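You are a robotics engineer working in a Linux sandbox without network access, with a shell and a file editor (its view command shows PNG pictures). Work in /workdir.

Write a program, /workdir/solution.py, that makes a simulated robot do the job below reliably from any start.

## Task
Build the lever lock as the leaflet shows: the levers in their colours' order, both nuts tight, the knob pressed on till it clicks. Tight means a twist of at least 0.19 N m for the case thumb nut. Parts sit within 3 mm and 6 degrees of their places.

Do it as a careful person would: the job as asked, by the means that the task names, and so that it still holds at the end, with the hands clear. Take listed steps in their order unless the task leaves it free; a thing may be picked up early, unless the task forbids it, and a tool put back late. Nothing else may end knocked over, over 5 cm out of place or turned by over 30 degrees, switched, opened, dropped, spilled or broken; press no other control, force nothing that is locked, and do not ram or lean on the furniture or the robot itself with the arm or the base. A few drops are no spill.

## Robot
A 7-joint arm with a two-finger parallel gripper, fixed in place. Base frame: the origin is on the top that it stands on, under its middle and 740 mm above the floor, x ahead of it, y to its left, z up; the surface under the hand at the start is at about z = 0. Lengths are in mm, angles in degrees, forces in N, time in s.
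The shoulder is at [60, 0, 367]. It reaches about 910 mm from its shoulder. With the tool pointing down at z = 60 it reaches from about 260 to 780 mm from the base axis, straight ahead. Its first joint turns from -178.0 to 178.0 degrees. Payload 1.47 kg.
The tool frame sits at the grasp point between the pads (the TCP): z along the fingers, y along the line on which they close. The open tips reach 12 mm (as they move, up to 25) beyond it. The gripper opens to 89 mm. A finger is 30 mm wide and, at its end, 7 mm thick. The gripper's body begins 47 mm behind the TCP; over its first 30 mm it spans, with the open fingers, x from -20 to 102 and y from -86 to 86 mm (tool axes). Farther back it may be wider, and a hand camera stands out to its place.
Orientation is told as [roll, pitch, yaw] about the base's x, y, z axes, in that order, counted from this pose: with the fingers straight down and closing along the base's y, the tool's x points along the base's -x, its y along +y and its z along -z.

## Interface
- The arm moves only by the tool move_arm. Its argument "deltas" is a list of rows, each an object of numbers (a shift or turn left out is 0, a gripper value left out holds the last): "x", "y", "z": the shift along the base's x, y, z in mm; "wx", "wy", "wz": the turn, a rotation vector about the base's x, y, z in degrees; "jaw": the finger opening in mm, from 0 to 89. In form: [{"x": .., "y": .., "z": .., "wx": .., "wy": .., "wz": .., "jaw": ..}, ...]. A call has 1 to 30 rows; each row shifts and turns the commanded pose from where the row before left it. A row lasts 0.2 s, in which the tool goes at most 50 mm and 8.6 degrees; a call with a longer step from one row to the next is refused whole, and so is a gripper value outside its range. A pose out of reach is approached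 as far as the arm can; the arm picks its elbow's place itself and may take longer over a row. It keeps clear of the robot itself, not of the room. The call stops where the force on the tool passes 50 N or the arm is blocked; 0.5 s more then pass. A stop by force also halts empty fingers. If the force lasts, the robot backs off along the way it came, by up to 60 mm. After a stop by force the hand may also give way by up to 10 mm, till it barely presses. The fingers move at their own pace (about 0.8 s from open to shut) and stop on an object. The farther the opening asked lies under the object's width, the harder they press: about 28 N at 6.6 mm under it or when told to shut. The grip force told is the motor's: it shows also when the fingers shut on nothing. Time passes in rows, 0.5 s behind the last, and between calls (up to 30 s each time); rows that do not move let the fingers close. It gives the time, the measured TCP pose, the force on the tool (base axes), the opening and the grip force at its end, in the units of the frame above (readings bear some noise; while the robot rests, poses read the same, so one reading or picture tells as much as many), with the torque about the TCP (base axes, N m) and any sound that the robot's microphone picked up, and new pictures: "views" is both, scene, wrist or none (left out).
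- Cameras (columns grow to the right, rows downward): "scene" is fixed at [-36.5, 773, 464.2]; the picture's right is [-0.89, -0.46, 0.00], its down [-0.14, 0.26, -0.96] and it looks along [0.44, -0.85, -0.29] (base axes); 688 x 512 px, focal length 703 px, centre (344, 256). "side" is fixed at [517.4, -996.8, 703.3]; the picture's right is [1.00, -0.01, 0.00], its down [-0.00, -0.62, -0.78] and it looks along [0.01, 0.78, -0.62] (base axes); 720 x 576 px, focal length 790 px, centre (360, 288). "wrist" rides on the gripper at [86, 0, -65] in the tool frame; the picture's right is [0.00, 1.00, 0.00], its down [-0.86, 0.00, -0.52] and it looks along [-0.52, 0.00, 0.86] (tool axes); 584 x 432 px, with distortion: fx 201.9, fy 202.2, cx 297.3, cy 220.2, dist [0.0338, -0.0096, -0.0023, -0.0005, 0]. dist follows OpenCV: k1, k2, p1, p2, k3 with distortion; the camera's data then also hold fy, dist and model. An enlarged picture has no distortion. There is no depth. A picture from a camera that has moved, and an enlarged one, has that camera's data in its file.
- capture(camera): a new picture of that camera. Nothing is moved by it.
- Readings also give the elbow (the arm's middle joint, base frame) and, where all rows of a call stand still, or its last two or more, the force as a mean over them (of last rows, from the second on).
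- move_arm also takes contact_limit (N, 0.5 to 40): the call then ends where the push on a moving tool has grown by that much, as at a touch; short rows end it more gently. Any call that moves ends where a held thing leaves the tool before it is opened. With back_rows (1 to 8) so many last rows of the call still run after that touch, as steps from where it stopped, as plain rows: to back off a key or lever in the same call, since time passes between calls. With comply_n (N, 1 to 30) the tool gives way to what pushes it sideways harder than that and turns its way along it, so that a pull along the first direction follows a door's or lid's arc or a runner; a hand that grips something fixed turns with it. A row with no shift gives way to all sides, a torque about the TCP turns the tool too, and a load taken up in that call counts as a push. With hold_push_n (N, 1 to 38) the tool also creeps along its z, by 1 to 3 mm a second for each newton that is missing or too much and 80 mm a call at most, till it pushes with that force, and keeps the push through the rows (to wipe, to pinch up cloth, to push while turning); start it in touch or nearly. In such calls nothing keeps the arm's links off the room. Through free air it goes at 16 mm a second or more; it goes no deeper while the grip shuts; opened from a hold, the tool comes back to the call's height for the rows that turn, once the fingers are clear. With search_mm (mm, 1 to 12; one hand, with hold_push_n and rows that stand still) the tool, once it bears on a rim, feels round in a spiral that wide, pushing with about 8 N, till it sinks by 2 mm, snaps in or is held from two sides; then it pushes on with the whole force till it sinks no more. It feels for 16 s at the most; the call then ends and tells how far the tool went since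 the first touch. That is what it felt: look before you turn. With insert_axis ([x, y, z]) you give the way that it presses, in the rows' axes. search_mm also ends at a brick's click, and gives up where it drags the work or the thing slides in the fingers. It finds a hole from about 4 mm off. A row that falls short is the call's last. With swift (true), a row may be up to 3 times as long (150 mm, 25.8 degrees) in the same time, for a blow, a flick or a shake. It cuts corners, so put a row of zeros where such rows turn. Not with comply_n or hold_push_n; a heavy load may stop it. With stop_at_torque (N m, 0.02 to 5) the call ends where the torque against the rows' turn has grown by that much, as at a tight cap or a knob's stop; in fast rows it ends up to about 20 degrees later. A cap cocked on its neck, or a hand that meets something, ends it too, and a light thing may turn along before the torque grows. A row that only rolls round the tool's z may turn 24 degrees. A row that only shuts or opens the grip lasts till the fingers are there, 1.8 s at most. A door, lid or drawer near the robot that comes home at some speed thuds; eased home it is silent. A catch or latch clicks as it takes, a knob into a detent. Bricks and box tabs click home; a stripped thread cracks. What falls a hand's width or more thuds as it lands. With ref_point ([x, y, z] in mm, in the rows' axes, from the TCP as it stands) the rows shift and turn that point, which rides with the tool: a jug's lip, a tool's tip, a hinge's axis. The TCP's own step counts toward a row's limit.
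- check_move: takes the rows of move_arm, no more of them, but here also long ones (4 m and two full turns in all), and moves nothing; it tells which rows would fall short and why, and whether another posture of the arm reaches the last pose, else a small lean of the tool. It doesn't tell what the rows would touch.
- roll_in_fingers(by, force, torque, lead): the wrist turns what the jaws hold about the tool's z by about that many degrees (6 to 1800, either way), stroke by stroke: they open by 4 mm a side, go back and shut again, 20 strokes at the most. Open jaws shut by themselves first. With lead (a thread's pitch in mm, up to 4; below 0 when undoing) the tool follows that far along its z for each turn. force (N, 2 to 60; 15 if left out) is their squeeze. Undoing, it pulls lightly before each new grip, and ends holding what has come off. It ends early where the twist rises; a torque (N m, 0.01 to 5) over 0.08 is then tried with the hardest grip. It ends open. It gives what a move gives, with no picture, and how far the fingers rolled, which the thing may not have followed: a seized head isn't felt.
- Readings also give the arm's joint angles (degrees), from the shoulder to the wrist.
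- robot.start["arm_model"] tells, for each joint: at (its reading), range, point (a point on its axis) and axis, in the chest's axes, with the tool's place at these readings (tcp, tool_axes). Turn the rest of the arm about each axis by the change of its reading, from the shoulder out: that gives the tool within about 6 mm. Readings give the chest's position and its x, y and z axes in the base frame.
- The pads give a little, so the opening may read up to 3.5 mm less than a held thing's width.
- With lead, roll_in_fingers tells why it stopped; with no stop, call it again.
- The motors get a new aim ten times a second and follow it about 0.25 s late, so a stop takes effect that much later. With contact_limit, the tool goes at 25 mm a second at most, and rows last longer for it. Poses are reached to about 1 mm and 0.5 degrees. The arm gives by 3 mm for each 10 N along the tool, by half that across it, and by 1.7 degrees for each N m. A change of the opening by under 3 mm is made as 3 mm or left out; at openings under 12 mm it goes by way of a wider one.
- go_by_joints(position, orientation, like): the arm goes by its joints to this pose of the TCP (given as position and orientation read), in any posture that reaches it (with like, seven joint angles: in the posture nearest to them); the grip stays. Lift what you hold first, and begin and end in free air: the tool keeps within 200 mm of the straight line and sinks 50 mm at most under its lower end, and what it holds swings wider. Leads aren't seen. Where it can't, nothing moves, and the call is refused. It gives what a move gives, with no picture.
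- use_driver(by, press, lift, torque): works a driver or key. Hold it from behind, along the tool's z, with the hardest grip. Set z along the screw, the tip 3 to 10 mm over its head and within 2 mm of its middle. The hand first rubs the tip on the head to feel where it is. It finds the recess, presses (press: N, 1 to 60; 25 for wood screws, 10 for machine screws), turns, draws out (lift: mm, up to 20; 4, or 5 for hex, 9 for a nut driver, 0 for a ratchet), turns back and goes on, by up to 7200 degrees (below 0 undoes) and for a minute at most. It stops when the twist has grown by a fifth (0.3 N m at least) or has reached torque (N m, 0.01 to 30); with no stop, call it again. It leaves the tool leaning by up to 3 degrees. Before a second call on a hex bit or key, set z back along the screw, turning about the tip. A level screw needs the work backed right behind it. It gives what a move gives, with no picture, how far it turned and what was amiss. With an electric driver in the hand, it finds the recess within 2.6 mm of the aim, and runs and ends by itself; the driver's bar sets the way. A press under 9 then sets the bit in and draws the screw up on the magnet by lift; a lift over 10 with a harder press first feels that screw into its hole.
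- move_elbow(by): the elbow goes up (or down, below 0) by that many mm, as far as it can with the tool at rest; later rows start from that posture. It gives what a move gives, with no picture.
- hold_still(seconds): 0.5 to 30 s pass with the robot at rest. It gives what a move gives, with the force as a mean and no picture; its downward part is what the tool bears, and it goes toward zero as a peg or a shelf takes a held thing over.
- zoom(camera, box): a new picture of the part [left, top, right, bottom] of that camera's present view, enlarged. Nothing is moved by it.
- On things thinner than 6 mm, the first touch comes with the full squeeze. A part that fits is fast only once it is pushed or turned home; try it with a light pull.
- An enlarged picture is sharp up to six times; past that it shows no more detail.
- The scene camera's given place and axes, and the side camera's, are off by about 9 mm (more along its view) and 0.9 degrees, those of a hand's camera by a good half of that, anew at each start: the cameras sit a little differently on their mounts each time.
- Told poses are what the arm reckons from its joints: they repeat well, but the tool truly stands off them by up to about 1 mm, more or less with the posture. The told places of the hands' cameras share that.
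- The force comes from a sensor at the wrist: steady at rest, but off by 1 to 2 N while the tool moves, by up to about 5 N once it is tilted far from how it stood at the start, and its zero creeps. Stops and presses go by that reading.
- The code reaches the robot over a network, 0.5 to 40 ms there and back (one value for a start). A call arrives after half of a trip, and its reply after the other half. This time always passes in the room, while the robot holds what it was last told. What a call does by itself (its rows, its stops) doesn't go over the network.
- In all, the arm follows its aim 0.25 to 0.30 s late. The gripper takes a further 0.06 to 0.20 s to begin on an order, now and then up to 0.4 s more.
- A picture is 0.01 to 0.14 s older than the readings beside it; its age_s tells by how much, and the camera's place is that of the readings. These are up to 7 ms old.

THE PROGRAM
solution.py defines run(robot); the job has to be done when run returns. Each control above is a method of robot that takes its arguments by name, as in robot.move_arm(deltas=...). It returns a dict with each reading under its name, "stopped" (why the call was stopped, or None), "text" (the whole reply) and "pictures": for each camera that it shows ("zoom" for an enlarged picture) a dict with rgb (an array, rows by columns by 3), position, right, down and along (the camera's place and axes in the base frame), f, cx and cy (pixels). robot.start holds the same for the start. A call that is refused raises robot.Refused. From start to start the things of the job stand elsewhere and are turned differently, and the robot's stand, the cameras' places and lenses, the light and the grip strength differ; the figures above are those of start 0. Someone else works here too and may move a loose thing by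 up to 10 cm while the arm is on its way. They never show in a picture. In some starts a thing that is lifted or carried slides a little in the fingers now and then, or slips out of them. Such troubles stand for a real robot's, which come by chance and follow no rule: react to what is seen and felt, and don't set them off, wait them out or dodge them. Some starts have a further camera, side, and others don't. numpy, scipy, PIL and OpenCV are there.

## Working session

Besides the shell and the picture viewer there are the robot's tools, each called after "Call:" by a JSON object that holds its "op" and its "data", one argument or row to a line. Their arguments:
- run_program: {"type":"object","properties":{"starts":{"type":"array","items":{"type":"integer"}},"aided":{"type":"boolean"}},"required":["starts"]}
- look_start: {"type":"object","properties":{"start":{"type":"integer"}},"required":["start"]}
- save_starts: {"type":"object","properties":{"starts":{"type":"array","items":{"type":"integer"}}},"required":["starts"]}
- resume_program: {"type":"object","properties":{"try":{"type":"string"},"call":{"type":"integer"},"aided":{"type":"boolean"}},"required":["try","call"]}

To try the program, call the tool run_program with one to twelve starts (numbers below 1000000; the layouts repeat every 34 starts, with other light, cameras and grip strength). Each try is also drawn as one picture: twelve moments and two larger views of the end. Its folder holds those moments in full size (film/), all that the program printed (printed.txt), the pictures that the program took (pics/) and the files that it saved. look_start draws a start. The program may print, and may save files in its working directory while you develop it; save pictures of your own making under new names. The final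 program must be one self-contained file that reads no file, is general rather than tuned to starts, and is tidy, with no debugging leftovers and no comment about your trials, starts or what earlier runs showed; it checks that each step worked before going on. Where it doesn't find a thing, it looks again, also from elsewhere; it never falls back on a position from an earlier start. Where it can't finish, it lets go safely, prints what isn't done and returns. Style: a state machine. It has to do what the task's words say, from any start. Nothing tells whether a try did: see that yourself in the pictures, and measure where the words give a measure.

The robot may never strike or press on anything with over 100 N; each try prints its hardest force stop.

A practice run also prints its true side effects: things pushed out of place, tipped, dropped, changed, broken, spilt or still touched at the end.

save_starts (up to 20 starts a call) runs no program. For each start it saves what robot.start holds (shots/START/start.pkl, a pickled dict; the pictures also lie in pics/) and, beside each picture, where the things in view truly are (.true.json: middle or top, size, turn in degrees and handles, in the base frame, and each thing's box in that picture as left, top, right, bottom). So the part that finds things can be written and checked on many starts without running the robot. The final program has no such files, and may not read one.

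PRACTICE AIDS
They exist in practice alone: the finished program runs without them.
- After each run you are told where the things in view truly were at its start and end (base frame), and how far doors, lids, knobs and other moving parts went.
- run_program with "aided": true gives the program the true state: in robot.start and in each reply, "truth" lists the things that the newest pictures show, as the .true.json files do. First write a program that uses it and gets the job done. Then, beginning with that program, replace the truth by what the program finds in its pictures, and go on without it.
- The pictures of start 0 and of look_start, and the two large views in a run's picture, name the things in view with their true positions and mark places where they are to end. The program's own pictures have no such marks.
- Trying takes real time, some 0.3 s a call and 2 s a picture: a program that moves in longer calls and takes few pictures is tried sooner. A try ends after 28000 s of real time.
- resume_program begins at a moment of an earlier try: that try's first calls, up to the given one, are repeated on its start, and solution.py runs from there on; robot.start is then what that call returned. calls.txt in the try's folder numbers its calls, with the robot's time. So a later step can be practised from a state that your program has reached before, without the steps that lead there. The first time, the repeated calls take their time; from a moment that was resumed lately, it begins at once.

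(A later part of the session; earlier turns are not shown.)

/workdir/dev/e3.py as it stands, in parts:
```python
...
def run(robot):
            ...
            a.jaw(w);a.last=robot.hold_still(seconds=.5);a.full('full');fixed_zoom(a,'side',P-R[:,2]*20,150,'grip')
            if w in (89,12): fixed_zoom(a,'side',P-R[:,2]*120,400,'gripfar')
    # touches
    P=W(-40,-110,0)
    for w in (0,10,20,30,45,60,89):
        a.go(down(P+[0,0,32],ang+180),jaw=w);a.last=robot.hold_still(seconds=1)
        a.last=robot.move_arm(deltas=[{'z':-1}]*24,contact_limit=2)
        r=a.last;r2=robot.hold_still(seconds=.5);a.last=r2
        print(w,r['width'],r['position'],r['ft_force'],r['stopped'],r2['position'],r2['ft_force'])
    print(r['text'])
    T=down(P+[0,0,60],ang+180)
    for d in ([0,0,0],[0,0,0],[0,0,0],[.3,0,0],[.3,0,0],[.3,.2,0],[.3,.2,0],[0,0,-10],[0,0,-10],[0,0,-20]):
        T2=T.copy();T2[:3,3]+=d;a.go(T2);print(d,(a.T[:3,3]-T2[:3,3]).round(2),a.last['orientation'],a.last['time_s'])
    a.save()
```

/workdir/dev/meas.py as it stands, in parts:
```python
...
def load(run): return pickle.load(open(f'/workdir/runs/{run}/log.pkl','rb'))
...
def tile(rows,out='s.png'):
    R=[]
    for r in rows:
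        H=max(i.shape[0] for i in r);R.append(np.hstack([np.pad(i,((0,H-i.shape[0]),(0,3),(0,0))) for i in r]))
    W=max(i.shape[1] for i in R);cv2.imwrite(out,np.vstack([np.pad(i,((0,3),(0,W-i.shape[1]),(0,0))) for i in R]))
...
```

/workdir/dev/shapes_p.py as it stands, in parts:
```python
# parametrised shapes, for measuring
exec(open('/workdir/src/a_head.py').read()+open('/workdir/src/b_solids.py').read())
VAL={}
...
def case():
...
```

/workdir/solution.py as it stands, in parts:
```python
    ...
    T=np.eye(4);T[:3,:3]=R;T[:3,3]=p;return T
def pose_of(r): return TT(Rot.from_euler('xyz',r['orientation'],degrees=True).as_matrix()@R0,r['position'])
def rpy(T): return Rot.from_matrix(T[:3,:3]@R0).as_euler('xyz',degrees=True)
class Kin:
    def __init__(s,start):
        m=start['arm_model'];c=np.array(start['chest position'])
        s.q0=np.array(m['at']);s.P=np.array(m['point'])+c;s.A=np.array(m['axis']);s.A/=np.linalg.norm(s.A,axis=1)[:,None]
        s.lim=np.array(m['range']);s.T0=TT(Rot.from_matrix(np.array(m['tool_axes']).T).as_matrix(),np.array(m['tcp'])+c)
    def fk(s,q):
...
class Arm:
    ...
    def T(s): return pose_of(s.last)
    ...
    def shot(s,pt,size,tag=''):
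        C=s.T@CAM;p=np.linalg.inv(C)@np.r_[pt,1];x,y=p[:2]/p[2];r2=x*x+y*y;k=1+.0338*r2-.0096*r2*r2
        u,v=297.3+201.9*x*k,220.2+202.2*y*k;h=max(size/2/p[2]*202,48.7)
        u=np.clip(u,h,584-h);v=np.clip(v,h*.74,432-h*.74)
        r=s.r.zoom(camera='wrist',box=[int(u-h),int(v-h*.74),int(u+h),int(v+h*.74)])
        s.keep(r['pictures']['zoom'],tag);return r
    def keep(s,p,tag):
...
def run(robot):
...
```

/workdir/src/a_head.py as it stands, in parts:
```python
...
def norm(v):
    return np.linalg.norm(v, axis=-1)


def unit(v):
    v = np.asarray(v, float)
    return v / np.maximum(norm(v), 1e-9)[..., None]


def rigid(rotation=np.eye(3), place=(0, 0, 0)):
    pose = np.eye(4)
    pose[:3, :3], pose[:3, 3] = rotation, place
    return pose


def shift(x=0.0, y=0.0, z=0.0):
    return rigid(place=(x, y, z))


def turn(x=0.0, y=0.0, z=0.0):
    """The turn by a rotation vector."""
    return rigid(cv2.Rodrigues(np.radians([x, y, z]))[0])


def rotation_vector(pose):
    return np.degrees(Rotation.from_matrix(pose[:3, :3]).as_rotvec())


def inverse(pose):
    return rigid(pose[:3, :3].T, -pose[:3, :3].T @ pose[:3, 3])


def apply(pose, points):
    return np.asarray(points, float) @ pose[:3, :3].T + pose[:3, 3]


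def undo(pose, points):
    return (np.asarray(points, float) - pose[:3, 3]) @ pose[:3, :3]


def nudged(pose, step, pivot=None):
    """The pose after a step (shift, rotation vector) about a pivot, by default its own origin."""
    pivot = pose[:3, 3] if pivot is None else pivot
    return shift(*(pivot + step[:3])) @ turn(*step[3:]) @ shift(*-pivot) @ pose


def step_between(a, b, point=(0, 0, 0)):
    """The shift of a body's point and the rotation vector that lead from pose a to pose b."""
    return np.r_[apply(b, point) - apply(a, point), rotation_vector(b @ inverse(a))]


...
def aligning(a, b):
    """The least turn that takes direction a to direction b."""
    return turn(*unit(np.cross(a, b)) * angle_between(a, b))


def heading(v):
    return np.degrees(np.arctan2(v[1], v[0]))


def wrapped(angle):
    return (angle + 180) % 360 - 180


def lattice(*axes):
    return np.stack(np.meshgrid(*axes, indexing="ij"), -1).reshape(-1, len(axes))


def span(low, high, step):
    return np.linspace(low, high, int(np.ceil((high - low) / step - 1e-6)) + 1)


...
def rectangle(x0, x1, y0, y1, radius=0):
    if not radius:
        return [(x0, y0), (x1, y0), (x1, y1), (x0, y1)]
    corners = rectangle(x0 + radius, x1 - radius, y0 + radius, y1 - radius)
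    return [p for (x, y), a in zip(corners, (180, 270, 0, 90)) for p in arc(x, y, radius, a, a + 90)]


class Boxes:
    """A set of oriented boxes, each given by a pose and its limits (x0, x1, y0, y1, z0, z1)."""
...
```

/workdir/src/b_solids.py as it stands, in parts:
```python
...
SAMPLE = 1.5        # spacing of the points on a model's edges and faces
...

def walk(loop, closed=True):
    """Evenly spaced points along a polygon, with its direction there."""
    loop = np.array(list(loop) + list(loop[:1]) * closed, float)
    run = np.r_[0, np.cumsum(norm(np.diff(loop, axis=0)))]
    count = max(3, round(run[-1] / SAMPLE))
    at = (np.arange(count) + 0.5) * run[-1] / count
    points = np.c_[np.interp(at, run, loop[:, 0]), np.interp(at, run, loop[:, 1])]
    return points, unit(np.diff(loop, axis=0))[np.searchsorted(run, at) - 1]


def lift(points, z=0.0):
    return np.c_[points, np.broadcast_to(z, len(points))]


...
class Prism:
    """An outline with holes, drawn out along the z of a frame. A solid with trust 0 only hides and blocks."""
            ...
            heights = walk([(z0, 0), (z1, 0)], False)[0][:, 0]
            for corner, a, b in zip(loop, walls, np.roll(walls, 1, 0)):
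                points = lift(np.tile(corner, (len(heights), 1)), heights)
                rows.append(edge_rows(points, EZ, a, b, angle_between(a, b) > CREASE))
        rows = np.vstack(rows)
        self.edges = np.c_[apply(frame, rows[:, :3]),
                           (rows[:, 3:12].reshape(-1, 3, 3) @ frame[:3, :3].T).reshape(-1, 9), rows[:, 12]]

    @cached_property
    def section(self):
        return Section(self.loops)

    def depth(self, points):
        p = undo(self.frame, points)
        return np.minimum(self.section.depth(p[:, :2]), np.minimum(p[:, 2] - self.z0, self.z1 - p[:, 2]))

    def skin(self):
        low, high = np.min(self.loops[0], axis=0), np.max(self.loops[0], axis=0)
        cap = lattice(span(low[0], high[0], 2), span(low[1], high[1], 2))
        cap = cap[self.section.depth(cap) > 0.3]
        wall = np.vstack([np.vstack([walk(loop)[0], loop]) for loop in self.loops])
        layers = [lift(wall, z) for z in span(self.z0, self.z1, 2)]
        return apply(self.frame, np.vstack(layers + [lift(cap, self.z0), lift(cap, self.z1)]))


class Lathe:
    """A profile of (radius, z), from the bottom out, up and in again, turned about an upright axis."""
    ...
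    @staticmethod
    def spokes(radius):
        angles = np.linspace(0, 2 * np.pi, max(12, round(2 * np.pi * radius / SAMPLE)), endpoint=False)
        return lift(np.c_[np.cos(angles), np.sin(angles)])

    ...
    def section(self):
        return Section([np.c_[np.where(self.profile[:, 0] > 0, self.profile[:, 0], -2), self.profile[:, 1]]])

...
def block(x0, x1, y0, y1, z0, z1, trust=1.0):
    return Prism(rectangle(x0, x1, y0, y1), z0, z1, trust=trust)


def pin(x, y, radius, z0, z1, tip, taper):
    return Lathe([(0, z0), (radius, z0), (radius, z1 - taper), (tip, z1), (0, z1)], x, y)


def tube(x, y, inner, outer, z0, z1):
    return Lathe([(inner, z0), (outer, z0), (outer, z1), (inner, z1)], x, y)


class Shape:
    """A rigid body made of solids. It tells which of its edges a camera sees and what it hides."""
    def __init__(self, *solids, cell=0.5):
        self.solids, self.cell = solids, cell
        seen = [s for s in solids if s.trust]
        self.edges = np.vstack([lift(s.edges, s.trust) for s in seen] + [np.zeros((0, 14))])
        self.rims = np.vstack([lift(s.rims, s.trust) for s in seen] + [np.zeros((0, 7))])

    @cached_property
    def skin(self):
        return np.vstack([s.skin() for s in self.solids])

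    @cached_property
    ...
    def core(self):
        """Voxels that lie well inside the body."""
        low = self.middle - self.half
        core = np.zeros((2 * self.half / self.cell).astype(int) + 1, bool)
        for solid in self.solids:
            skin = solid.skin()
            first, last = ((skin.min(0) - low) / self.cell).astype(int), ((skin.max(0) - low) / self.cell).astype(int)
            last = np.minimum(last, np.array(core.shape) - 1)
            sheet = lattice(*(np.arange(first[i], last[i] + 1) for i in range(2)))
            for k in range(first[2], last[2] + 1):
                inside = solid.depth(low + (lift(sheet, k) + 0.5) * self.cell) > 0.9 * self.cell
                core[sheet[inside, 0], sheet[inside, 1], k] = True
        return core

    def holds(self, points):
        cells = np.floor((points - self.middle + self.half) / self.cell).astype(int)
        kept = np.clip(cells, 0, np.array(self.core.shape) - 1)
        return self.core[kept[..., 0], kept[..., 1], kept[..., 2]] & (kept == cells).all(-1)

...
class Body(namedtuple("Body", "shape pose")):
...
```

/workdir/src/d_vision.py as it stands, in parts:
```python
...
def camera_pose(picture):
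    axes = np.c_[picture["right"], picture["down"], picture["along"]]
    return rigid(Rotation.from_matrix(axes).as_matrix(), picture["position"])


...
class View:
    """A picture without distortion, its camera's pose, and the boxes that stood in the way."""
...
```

View /workdir/dev/s.png

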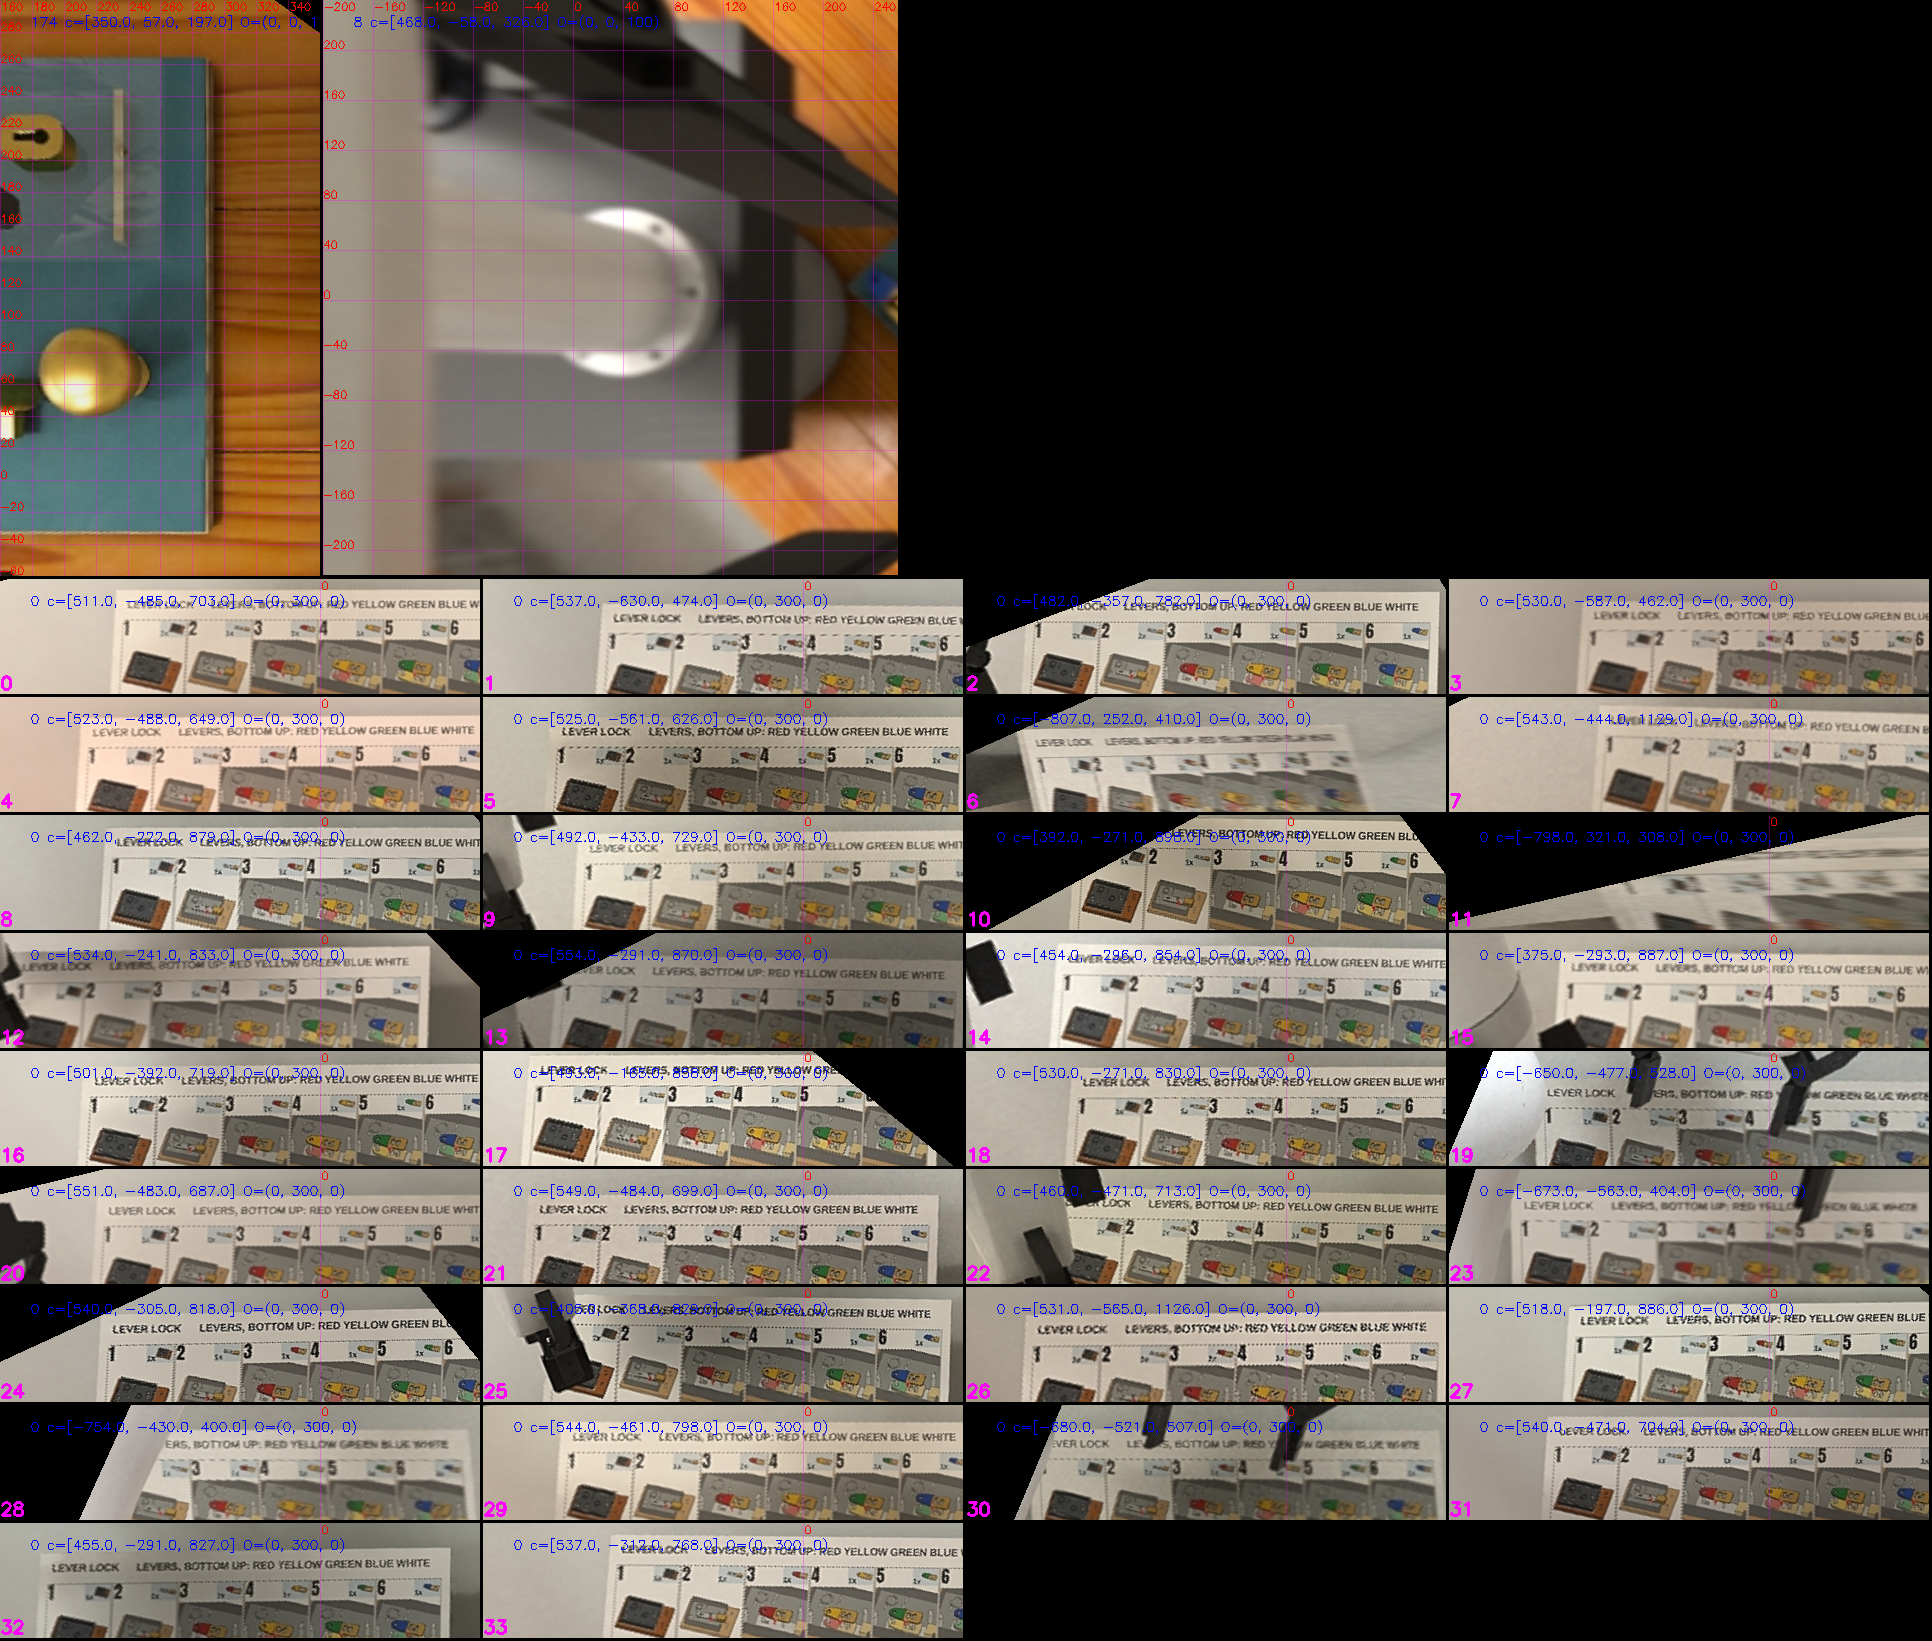

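```bash
cd /workdir
python3 - <<'E'
import re
p='src/b_solids.py';s=open(p).read()
s=s.replace('''def walk(loop, closed=True):''','''def walk(loop, closed=True, step=SAMPLE):''').replace("round(run[-1] / SAMPLE))\n    at","round(run[-1] / step))\n    at")
s=s.replace('''    def skin(self):
        low, high = np.min(self.loops[0], axis=0), np.max(self.loops[0], axis=0)
        cap = lattice(span(low[0], high[0], 2), span(low[1], high[1], 2))
        cap = cap[self.section.depth(cap) > 0.3]
        wall = np.vstack([np.vstack([walk(loop)[0], loop]) for loop in self.loops])
        layers = [lift(wall, z) for z in span(self.z0, self.z1, 2)]
''','''    def skin(self, step):
        low, high = np.min(self.loops[0], axis=0), np.max(self.loops[0], axis=0)
        cap = lattice(span(low[0], high[0], step), span(low[1], high[1], step))
        cap = cap[self.section.depth(cap) > 0.3]
        wall = np.vstack([np.vstack([walk(loop, step=step)[0], loop]) for loop in self.loops])
        layers = [lift(wall, z) for z in span(self.z0, self.z1, step)]
''')
s=s.replace('''    def spokes(radius):
        angles = np.linspace(0, 2 * np.pi, max(12, round(2 * np.pi * radius / SAMPLE)), endpoint=False)''','''    def spokes(radius, step=SAMPLE):
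        angles = np.linspace(0, 2 * np.pi, max(12, round(2 * np.pi * radius / step)), endpoint=False)''')
s=s.replace('''    def skin(self):
        rings = np.vstack([walk(self.profile)[0], self.profile])
        return np.vstack([self.axis + self.spokes(r) * r + EZ * z for r, z in rings if r > 0.2])''','''    def skin(self, step):
        rings = np.vstack([walk(self.profile, step=step)[0], self.profile])
        return np.vstack([self.axis + self.spokes(r, step) * r + EZ * z for r, z in rings if r > 0.2])''')
s=s.replace('''        seen = [s for s in solids if s.trust]
        self.edges = np.vstack([lift(s.edges, s.trust) for s in seen] + [np.zeros((0, 14))])
        self.rims = np.vstack([lift(s.rims, s.trust) for s in seen] + [np.zeros((0, 7))])

    @cached_property
    def skin(self):
        return np.vstack([s.skin() for s in self.solids])
''','''        self.rims = np.vstack([lift(s.rims, s.trust) for s in solids if s.trust])

    @cached_property
    def edges(self):
        """The solids' edges, less those where two solids join flush."""
        e = np.vstack([lift(s.edges, s.trust) for s in self.solids if s.trust])
        a, b = e[:, 6:9], e[:, 9:12]
        beside_a, beside_b, beyond = (np.any([s.depth(e[:, :3] + 0.4 * way) > 0 for s in self.solids], 0)
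                                      for way in (a - b, b - a, a + b))
        return e[(beside_a == beside_b) | beyond | (e[:, 12] == 0)]

    @cached_property
    def skin(self):
        return np.vstack([s.skin(2.0) for s in self.solids])

    @cached_property
    def fine_skin(self):
        return np.float32(np.vstack([s.skin(0.7) for s in self.solids]))
''')
s=s.replace("skin = solid.skin()\n","skin = solid.skin(2.0)\n")
s=s.replace('''    def holds(self, points):''','''    @cached_property
    def balance(self):
        """The centre of mass."""
        return self.middle - self.half + (np.argwhere(self.core).mean(0) + 0.5) * self.cell

    def holds(self, points):''')
open(p,'w').write(s)
E
cat > src/c_models.py <<'E'


# ----------------------------------------------------------------------------------------------- the kit
# The kit's frame has its origin on the table under the middle of the case. The bolts point along its x.

MAT_TOP, BASE_TOP, FLOOR, WALL_TOP, STUD_TOP = 11.0, 29.0, 32.0, 61.0, 75.0
MAT = (-302, 336, -153, 144)
LEAFLET_FOOT, LEAFLET_LEAN = 176, 24
PIVOT, SPINDLE_AXIS, KEY_AXIS, STUDS = (-20, -24), (-42, 34), (14, 4), ((52, 5), (-58, -30))
ON_EDGE = turn(x=90)


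def keyhole(x, y, radius, slot, end):
    angle = np.degrees(np.arcsin(slot / radius))
    return arc(x, y, radius, angle - 180, 180 - angle) + [(end, y + slot), (end, y - slot)]


def case_shape():
    x, y = 71.5, 54.5
    walls = [(75, -38), (x, -38), (x, -y), (-x, -y), (-x, y), (x, y), (x, 45), (75, 45),
             (75, 58), (-75, 58), (-75, -58), (75, -58)]
    post = [(0, FLOOR), (5, FLOOR), (5, WALL_TOP), (3, WALL_TOP), (3, STUD_TOP - 2), (2, STUD_TOP), (0, STUD_TOP)]
    guides = ((-12.7, 25.8), (-12.7, 42.2), (-49.3, 14), (-34.7, 14))
    return Shape(Prism(walls, FLOOR, WALL_TOP), block(x, 75, -10, 23, FLOOR, WALL_TOP),
                 block(-75, 75, -58, 58, BASE_TOP, FLOOR, 0.3), block(-87, 119, -68.5, 68.5, MAT_TOP, BASE_TOP, 0.2),
                 tube(*SPINDLE_AXIS, 10.5, 12.85, FLOOR, 37.8), tube(*KEY_AXIS, 9.6, 11.9, FLOOR, 36.8),
                 block(4.4, 8.9, 2.65, 5.35, FLOOR, 36.8), pin(*PIVOT, 3, FLOOR, 60.6, 1.5, 2.6),
                 *(pin(*at, 2.5, FLOOR, 45.1, 1.3, 2) for at in guides), *(Lathe(post, *at) for at in STUDS),
                 *(pin(100, side, 3, BASE_TOP, 59, 1.5, 3) for side in (-30, 30)))


def holders_shape():
    """The wooden strips and blocks that are fixed to the mat."""
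    strips = [block(x - 3, x + 3, y - 10, y + 10, MAT_TOP, 19) for x in (-261, -221) for y in span(-121, 111, 58)]
    strips += [block(-166, -132, y - 4, y + 4, MAT_TOP, 18) for y in (-108, -43)]
    strips += [block(x - 3, x + 3, 25, 115, MAT_TOP, 19) for x in (193, 283)]
    return Shape(*strips, block(34, 58, -132, -108, MAT_TOP, 31), block(89, 123, -132, -108, MAT_TOP, 31), cell=1.0)


def dead_bolt_shape():
    return Shape(Prism(rectangle(-62, 24, -13, 13), 0, 4, [rectangle(-51.6, -36.1, -3.6, 3.6, 1.5)]),
                 block(24, 62, -13, 13, 0, 18), pin(-4, 0, 2.5, 4, 26, 1.3, 2.5))


def lever_shape():
    outline = arc(0, 0, 10, 100, 260) + [(20, -14)] + arc(56, -10, 4, 270, 360) + arc(56, 10, 4, 0, 90) + [(20, 14)]
    return Shape(Prism(outline, 0, 3, [arc(0, 0, 3.55), rectangle(28, 34.5, -7, 7), rectangle(40.8, 47.4, -7, 7)]))


def follower_shape():
    return Shape(Prism(arc(0, 0, 10), 0, 27, [rectangle(-4.46, 4.46, -4.46, 4.46)]),
                 block(-3.9, 3.9, -26, -9.2, 4.3, 10.8))


def curtain_shape():
    outer, inner = np.degrees(np.arcsin([2.3 / 9, 2.3 / 4.3]))
    return Shape(Prism(arc(0, 0, 9, outer - 180, 180 - outer) + arc(0, 0, 4.3, 180 - inner, inner - 180), 0, 24))


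def latch_shape():
    head = [(23.2, 0), (55, 0), (55, 3.6), (44, 18), (23.2, 18)]
    return Shape(block(-55, -49, -12, 12, 0, 10), block(-49, 23.2, -5, 5, 0, 10), Prism(head, -10, 10, frame=ON_EDGE))


def keep_shape():
    outline = [(15, -58), (15, 58), (-15, 58), (-15, 48), (1, 48), (1, -41), (-15, -41), (-15, -58)]
    return Shape(Prism(outline, 0, 32, [arc(8, side, 3.5) for side in (-30, 30)]), block(-15, 1, -41, 48, 27, 32))


def cover_shape():
    slot = keyhole(*KEY_AXIS, 4.3, 2.3, -1)
    holes = [arc(*at, 3.5) for at in STUDS] + [arc(*SPINDLE_AXIS, 6.5)]
    return Shape(Prism(rectangle(-75, 75, -58, 58), 0, 4, holes, trust=0.4),
                 Prism(rectangle(-10, 26, -8, 16, 10), 4, 15, [slot]))


def nut_shape():
    return Shape(Lathe([(3.8, 0), (11.6, 0), (12.3, 0.8), (12.3, 12.2), (11.6, 13), (3.8, 13), (3.3, 12.4),
                        (3.3, 0.6)]))


def spindle_shape():
    return Shape(block(-3.9, 3.9, -3.9, 3.9, 0, 35), pin(0, 0, 5.7, 35, 59, 4.5, 3))


def knob_shape():
    head = [(23 * np.cos(a) ** 0.62, 30 + (14 if a > 0 else 11) * np.sign(a) * abs(np.sin(a)) ** 0.75)
            for a in np.radians(np.arange(-60, 90, 7.5))]
    return Shape(Lathe([(5.7, 0), (14, 0), (14, 2), (9, 5), (9, 17), *head, (0, 44), (0, 20), (5.7, 20)]))


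def key_shape():
    return Shape(pin(0, 0, 3.55, 0, 57, 3.55, 0.01), Prism(arc(0, 70, 14), -3, 3, [arc(0, 70, 6.5)], frame=ON_EDGE),
                 block(-13.5, -3, -1.5, 1.5, 5, 19, 0))


CASE, HOLDERS = case_shape(), holders_shape()
E
cat > src/e_arm.py <<'E'


# ----------------------------------------------------------------------------------------------- the arm

SHOULDER = np.array([60.0, 0.0, 367.0])
DOWN = turn(y=180)
CAMERA = rigid(np.array([[0, 1, 0], [-0.8562, 0, -0.5167], [-0.5167, 0, 0.8562]]).T, (86, 0, -65))
WIDE_OPEN = 89
PAD = 15.5          # half the width of a finger's pad
ROW_KEYS = ("x", "y", "z", "wx", "wy", "wz")


def tip_reach(opening):
    """How far the finger tips stand beyond the TCP."""
    return np.sqrt(55 ** 2 - (opening / 2 - 9) ** 2) - 29.7


def finger_boxes(opening):
    tip, gap = tip_reach(opening), opening / 2
    links = ((PAD, 7, 0, 41), (8, 13.5, 8, 41), (14, 16, 38, 55), (6, min(45, 86 - gap), 55, 100))
    return [(-x, x, side * gap, side * (gap + y), tip - low, tip - high)
            for x, y, low, high in links for side in (1, -1)]


def hand_boxes(opening):
    body = [(-37, 37, -52, 52, -150, -45), (72, 106, -13, 13, -92, -55), (35, 90, -10, 10, -130, -80),
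            (-55, -33, -25, 25, -118, -82), (-45, 45, -45, 45, -330, -150)]
    return Boxes((np.eye(4), limits) for limits in finger_boxes(opening) + body)


@lru_cache(None)
def hand_points(opening):
    """Points on the hand, dense at the finger ends; the rest is taken a little larger than it is."""
    boxes = hand_boxes(opening)
    points = []
    for number, (pose, half) in enumerate(zip(boxes.poses, boxes.half)):
        step, spare = (2.0, 0) if number < 4 else (7, 1) if number < 8 else (16, 5)
        grid = lattice(*(span(-h, h, step) for h in half + spare))
        points.append(apply(pose, grid[(np.abs(grid) > half + spare - 1e-6).any(1)]))
    points = np.vstack(points)
    sparse = (points[:, 2] > tip_reach(opening) - 12) | (np.arange(len(points)) % 3 == 0) | (points[:, 2] < -20)
    return np.float32(points[sparse])


def polar(pose):
    """A tool pose as the arm sees it: azimuth, radius, height, roll of the last joint, and lean."""
    azimuth = heading(pose[:3, 3] - SHOULDER)
    seen = turn(z=-azimuth) @ pose
    lean = aligning(-EZ, seen[:3, 2])
    roll = -heading((inverse(lean) @ seen)[:3, 0])
    return np.r_[azimuth, norm((pose[:3, 3] - SHOULDER)[:2]), pose[2, 3], roll, rotation_vector(lean)[:2]]


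def from_polar(azimuth, radius, height, roll, lean_x=0.0, lean_y=0.0):
    return (shift(SHOULDER[0]) @ turn(z=azimuth) @ shift(radius, 0, height) @ turn(lean_x, lean_y)
            @ turn(z=180 - roll) @ DOWN)


class Chain:
    """The arm's joints, solved for many tool poses at once with the elbow up."""

    def __init__(self, start):
        model, chest = start["arm_model"], np.array(start["chest position"])
        self.at, self.points, self.axes = np.array(model["at"]), model["point"] + chest, unit(model["axis"])
        self.low, self.high = np.transpose(model["range"]) + [[4, 4, 4, 6, 10, 6, 20], [-4, -4, -4, -41, -10, -6, -20]]
        self.tool = rigid(Rotation.from_matrix(np.transpose(model["tool_axes"])).as_matrix(), model["tcp"] + chest)

    def forward(self, joints):
        """The tool's poses, and how they change with each joint."""
        pose, points, axes = np.tile(np.eye(4), (len(joints), 1, 1)), [], []
        for angle, point, axis in zip(np.radians(joints - self.at).T, self.points, self.axes):
            points.append(pose[:, :3, :3] @ point + pose[:, :3, 3])
            axes.append(pose[:, :3, :3] @ axis)
            link = np.tile(np.eye(4), (len(joints), 1, 1))
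            link[:, :3, :3] = Rotation.from_rotvec(angle[:, None] * axis).as_matrix()
            link[:, :3, 3] = point - link[:, :3, :3] @ point
            pose = pose @ link
        pose, points, axes = pose @ self.tool, np.stack(points, 1), np.stack(axes, 1)
        return pose, np.concatenate([np.cross(axes, pose[:, None, :3, 3] - points), 200 * axes], 2)

    def solve(self, poses):
        """Joint angles for each pose, and whether they reach it."""
        poses = np.asarray(poses)
        azimuth = heading((poses[:, :3, 3] - SHOULDER).T)
        joints = np.tile([0.0, 15, 0, 80, 0, 65, 0], (len(poses), 1))
        joints[:, 0], joints[:, 6] = azimuth, wrapped(azimuth - heading((poses[:, :3, 0] - poses[:, :3, 2] * (
            poses[:, 2:3, 0] / np.minimum(poses[:, 2:3, 2] - 1, -0.1))).T))
        for _ in range(24):
            now, slopes = self.forward(joints)
            twist = Rotation.from_matrix(poses[:, :3, :3] @ now[:, :3, :3].transpose(0, 2, 1)).as_rotvec()
            error = np.c_[poses[:, :3, 3] - now[:, :3, 3], 200 * twist]
            slopes[:, 2] = 0
            step = np.linalg.solve(slopes @ slopes.transpose(0, 2, 1) + 150 * np.eye(7), slopes @ error[..., None])
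            step = np.degrees(step[..., 0])
            joints = np.clip(joints + step * 25 / np.maximum(np.abs(step).max(1, keepdims=True), 25),
                             self.low, self.high)
        return joints, norm(error) < 1.5


class Arm:
    """Moves the tool, works the fingers and takes pictures with the hand's camera."""

    def __init__(self, robot):
        self.robot, self.reading, self.chain = robot, robot.start, Chain(robot.start)
        self.lens = robot.start["pictures"]["wrist"]
        self.mount = np.eye(4)      # how far the camera truly sits off its told place
        self.aim = self.tool        # the commanded pose, from which the rows count

    @property
    def tool(self):
        lean = Rotation.from_euler("xyz", self.reading["orientation"], degrees=True).as_matrix()
        return rigid(lean, self.reading["position"]) @ DOWN

    @property
    def opening(self):
        return self.reading["width"]

    @property
    def force(self):
        return np.array(self.reading["ft_force"])

    def take(self, reading):
        """Takes the reply of a call that leaves the commanded pose unknown."""
        self.reading = reading
        self.aim = self.tool

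    def rows(self, poses, stride, swing=8.0):
        rows, last = [], self.aim
        for pose in poses:
            step = step_between(last, pose)
            count = max(1, int(np.ceil(max(norm(step[:3]) / stride, norm(step[3:]) / swing))))
            rows += [step / count] * count
            last = pose
        return rows

    def can_follow(self, poses):
        """Asks the robot whether it could lead the tool through these poses from its present posture."""
        rows = [dict(zip(ROW_KEYS, map(float, row))) for row in self.rows(poses, 999, 999)]
        return "every row is in reach" in self.robot.check_move(deltas=rows)["text"]

    def move(self, *poses, stride=48.0, swing=8.0, jaw=None, rest=1, **options):
        """Leads the tool through the poses; tells whether it got there without a stop."""
        rows = self.rows(poses, stride, swing) + [np.zeros(6)] * rest
        for first in range(0, len(rows), 30):
            deltas = [dict(zip(ROW_KEYS, map(float, row))) for row in rows[first:first + 30]]
            if jaw is not None:
                deltas[0]["jaw"] = float(np.clip(jaw, 0, WIDE_OPEN))
            self.reading = self.robot.move_arm(deltas=deltas, **options)
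            for row in rows[first:first + 30]:
                self.aim = nudged(self.aim, row)
            if self.reading["stopped"] or norm(step_between(self.aim, self.tool)) > 5:
                self.aim = self.tool
                return False
        if not options:
            self.aim = nudged(self.aim, 0.1 * step_between(self.aim, self.tool))
        return True

    def grip(self, opening):
        self.reading = self.robot.move_arm(deltas=[{"jaw": float(np.clip(opening, 0, WIDE_OPEN))}])

    def wait(self, seconds=0.5):
        self.reading = self.robot.hold_still(seconds=seconds)

    def raise_elbow(self, pose):
        """Goes by the joints to a pose in free air, into the posture that the plans assume."""
        lean = Rotation.from_matrix((pose @ DOWN)[:3, :3]).as_euler("xyz", degrees=True)
        self.take(self.robot.go_by_joints(position=pose[:3, 3].tolist(), orientation=lean.tolist(),
                                          like=self.chain.solve([pose])[0][0].tolist()))

    def zoom(self, points, margin=8.0):
        """An enlarged view of these points, with a margin in mm around them."""
        seen = undo(self.tool @ CAMERA @ self.mount, np.atleast_2d(points))
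        depth = np.maximum(seen[:, 2:], 20)
        flat = np.vstack([(seen[:, :2] + side) / depth for side in (-margin, margin)])
        square = np.minimum(np.square(norm(flat)), 2.5)[:, None]
        bend = 1 + self.lens["dist"][0] * square + self.lens["dist"][1] * square ** 2
        size = np.array(self.lens["rgb"].shape[1::-1])
        pixels = np.clip(flat * bend * self.lens["f"] + (self.lens["cx"], self.lens["cy"]), 0, size)
        half = size * max((np.ptp(pixels, axis=0) / size).max(), 1 / 6) / 2
        middle = np.clip((pixels.min(0) + pixels.max(0)) / 2, half, size - half)
        box = [int(round(v)) for v in np.r_[middle - half, middle + half]]
        picture = self.robot.zoom(camera="wrist", box=box)["pictures"]["zoom"]
        told = camera_pose(picture)
        told[:3, 3] = (told[:3, 3] + apply(self.tool, CAMERA[:3, 3])) / 2
        return View(picture, told @ self.mount, Boxes((self.tool, box) for box in finger_boxes(self.opening)))
E
cat > src/f_world.py <<'E'


# --------------------------------------------------------------------------------------------- obstacles

ROOMS = np.array([-1, 0, 0.5, 1, 2, 3.5, 6, 10])     # the steps in which room to the side is told


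class Terrain:
    """A height map of all that stands around a place."""

    def __init__(self, kit, bodies, centre, reach=250, cell=0.5):
        self.low, self.cell, self.size = np.float32(centre[:2]) - reach, cell, int(2 * reach / cell)
        x, y = np.ix_(*(low + (np.arange(self.size, dtype=np.float32) + 0.5) * cell for low in self.low))
        heights = np.zeros((self.size, self.size), np.float32)
        for body in bodies:
            if norm(body.middle[:2] - centre[:2]) < 1.5 * reach + body.shape.radius:
                points = apply(body.pose, body.shape.fine_skin if cell < 1.5 else body.shape.skin)
                np.maximum.at(heights, self.cells(points), np.float32(points[:, 2]))
        heights = cv2.morphologyEx(heights, cv2.MORPH_CLOSE, np.ones((3, 3)))
        heights[(x < 136) & (y > -132) & (y < 235)] = 103
        heights[np.hypot(x - SHOULDER[0], y) < 72] = 600
        if kit is not None:
            u, v = (row[0] * x + row[1] * y + row[3] for row in np.float32(inverse(kit)[:2]))
            mat = (u > MAT[0]) & (u < MAT[1]) & (v > MAT[2]) & (v < MAT[3])
            leaflet = (v - LEAFLET_FOOT) / np.float32(np.tan(np.radians(LEAFLET_LEAN)))
            heights = np.maximum(np.maximum(heights, leaflet), np.float32(kit[2, 3]) + mat * np.float32(MAT_TOP))
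        heights[[0, -1]] = heights[:, [0, -1]] = 0
        self.heights = heights

    @cached_property
    def widened(self):
        heights = np.int16(np.minimum(self.heights, 3000) * 10)
        discs = (cv2.getStructuringElement(cv2.MORPH_ELLIPSE, (2 * round(room / self.cell) + 1,) * 2)
                 for room in ROOMS[1:])
        maps = np.stack([cv2.dilate(heights, disc) for disc in discs], -1)
        maps[[0, -1]] = maps[:, [0, -1]] = 0
        return maps

    def cells(self, points):
        cells = np.clip(((points[..., :2] - self.low) / self.cell).astype(np.int32), 0, self.size - 1)
        return cells[..., 0], cells[..., 1]

    def lifts(self, poses, points):
        """How far the points must rise at each pose to be clear, for each step of room to the side."""
        poses = np.float32(poses)
        placed = np.float32(points) @ poses[:, :3, :3].transpose(0, 2, 1) + poses[:, None, :3, 3]
        return (self.widened[self.cells(placed)] - np.int16(placed[..., 2:] * 10)).max(1) / 10

    def room(self, poses, points, above=0.3):
        """How much room to the side the points have at each pose; below zero where they would touch."""
        return ROOMS[(self.lifts(poses, points) <= -above).sum(1)]
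E
cat > dev/build.py <<'E'
import glob,sys
src=''.join(open(f).read() for f in sorted(glob.glob('/workdir/src/*.py')))
for f in sys.argv[1:]: src+='\n\n'+open('/workdir/dev/'+f).read()
open('/workdir/solution.py','w').write(src);open('/workdir/dev/sol.py','w').write(src)
compile(src,'solution.py','exec');print(len(src.splitlines()),'lines')
E
python3 dev/build.py; cd dev; python3 - <<'E'
import time,pickle
t=time.time()
from sol import *
print('import',time.time()-t)
d=pickle.load(open('../shots/0/start.pkl','rb'));c=Chain(d)
P=[from_polar(-30,r,z,roll,lx,ly) for r,z,roll,lx,ly in [(400,30,0,0,0),(700,30,100,0,0),(720,30,0,0,0),(800,30,-120,0,-30),(130,30,0,0,20),(450,30,0,0,-58),(450,30,90,50,0),(450,30,0,0,35),(660,290,0,0,-20)]]
t=time.time();q,ok=c.solve(P);print(time.time()-t);print(np.c_[q,ok].round());print(polar(P[6]).round(1),polar(P[3]).round(1))
print(len(hand_points(30)))
K=shift(500,-200)@turn(z=-45)
for i in range(2):
  t=time.time();T=Terrain(K,[Body(CASE,K),Body(HOLDERS,K)],K[:3,3]);print(time.time()-t);T.widened;print(time.time()-t);print(T.room([K@shift(18,-24,z+25)@DOWN for z in np.linspace(30,60,100)],hand_points(31))[::8]);print(time.time()-t)
t=time.time();CASE.core;print(time.time()-t,len(CASE.edges),len(CASE.fine_skin))
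E
```

```text
883 lines
import 0.5738792419433594
0.008027076721191406
[[ -30.   28.    0.  140.    0.   10.   -0.    0.]
 [ -30.   73.    0.   50.    0.   56.  100.    1.]
 [ -30.   88.    0.   23.    0.   69.   -0.    1.]
 [ -30.   80.    0.   49.    0.   20. -120.    1.]
 [ -30. -112.    0.  140.   -0.  128.    0.    0.]
 [ -30.   66.    0.  140.    0.  -85.    0.    0.]
 [ -49.   46.    0.  113.   57.   59.   23.    1.]
 [ -30.   52.    0.   91.    0.   71.   -0.    1.]
 [ -30.   25.    0.   97.    0.   38.    0.    1.]]
[-30. 450.  30.  90.  50.   0.] [ -30.  800.   30. -120.   -0.  -30.]
3032
0.14747881889343262
0.21933889389038086
[-1. -1. -1.  1.  1.  1.  1.  1.  1.  1.  6.  6.  6.]
0.2381584644317627
0.032686471939086914
0.09472107887268066
[-1. -1. -1.  1.  1.  1.  1.  1.  1.  1.  6.  6.  6.]
0.11188745498657227
0.6373872756958008 3382 297914
```

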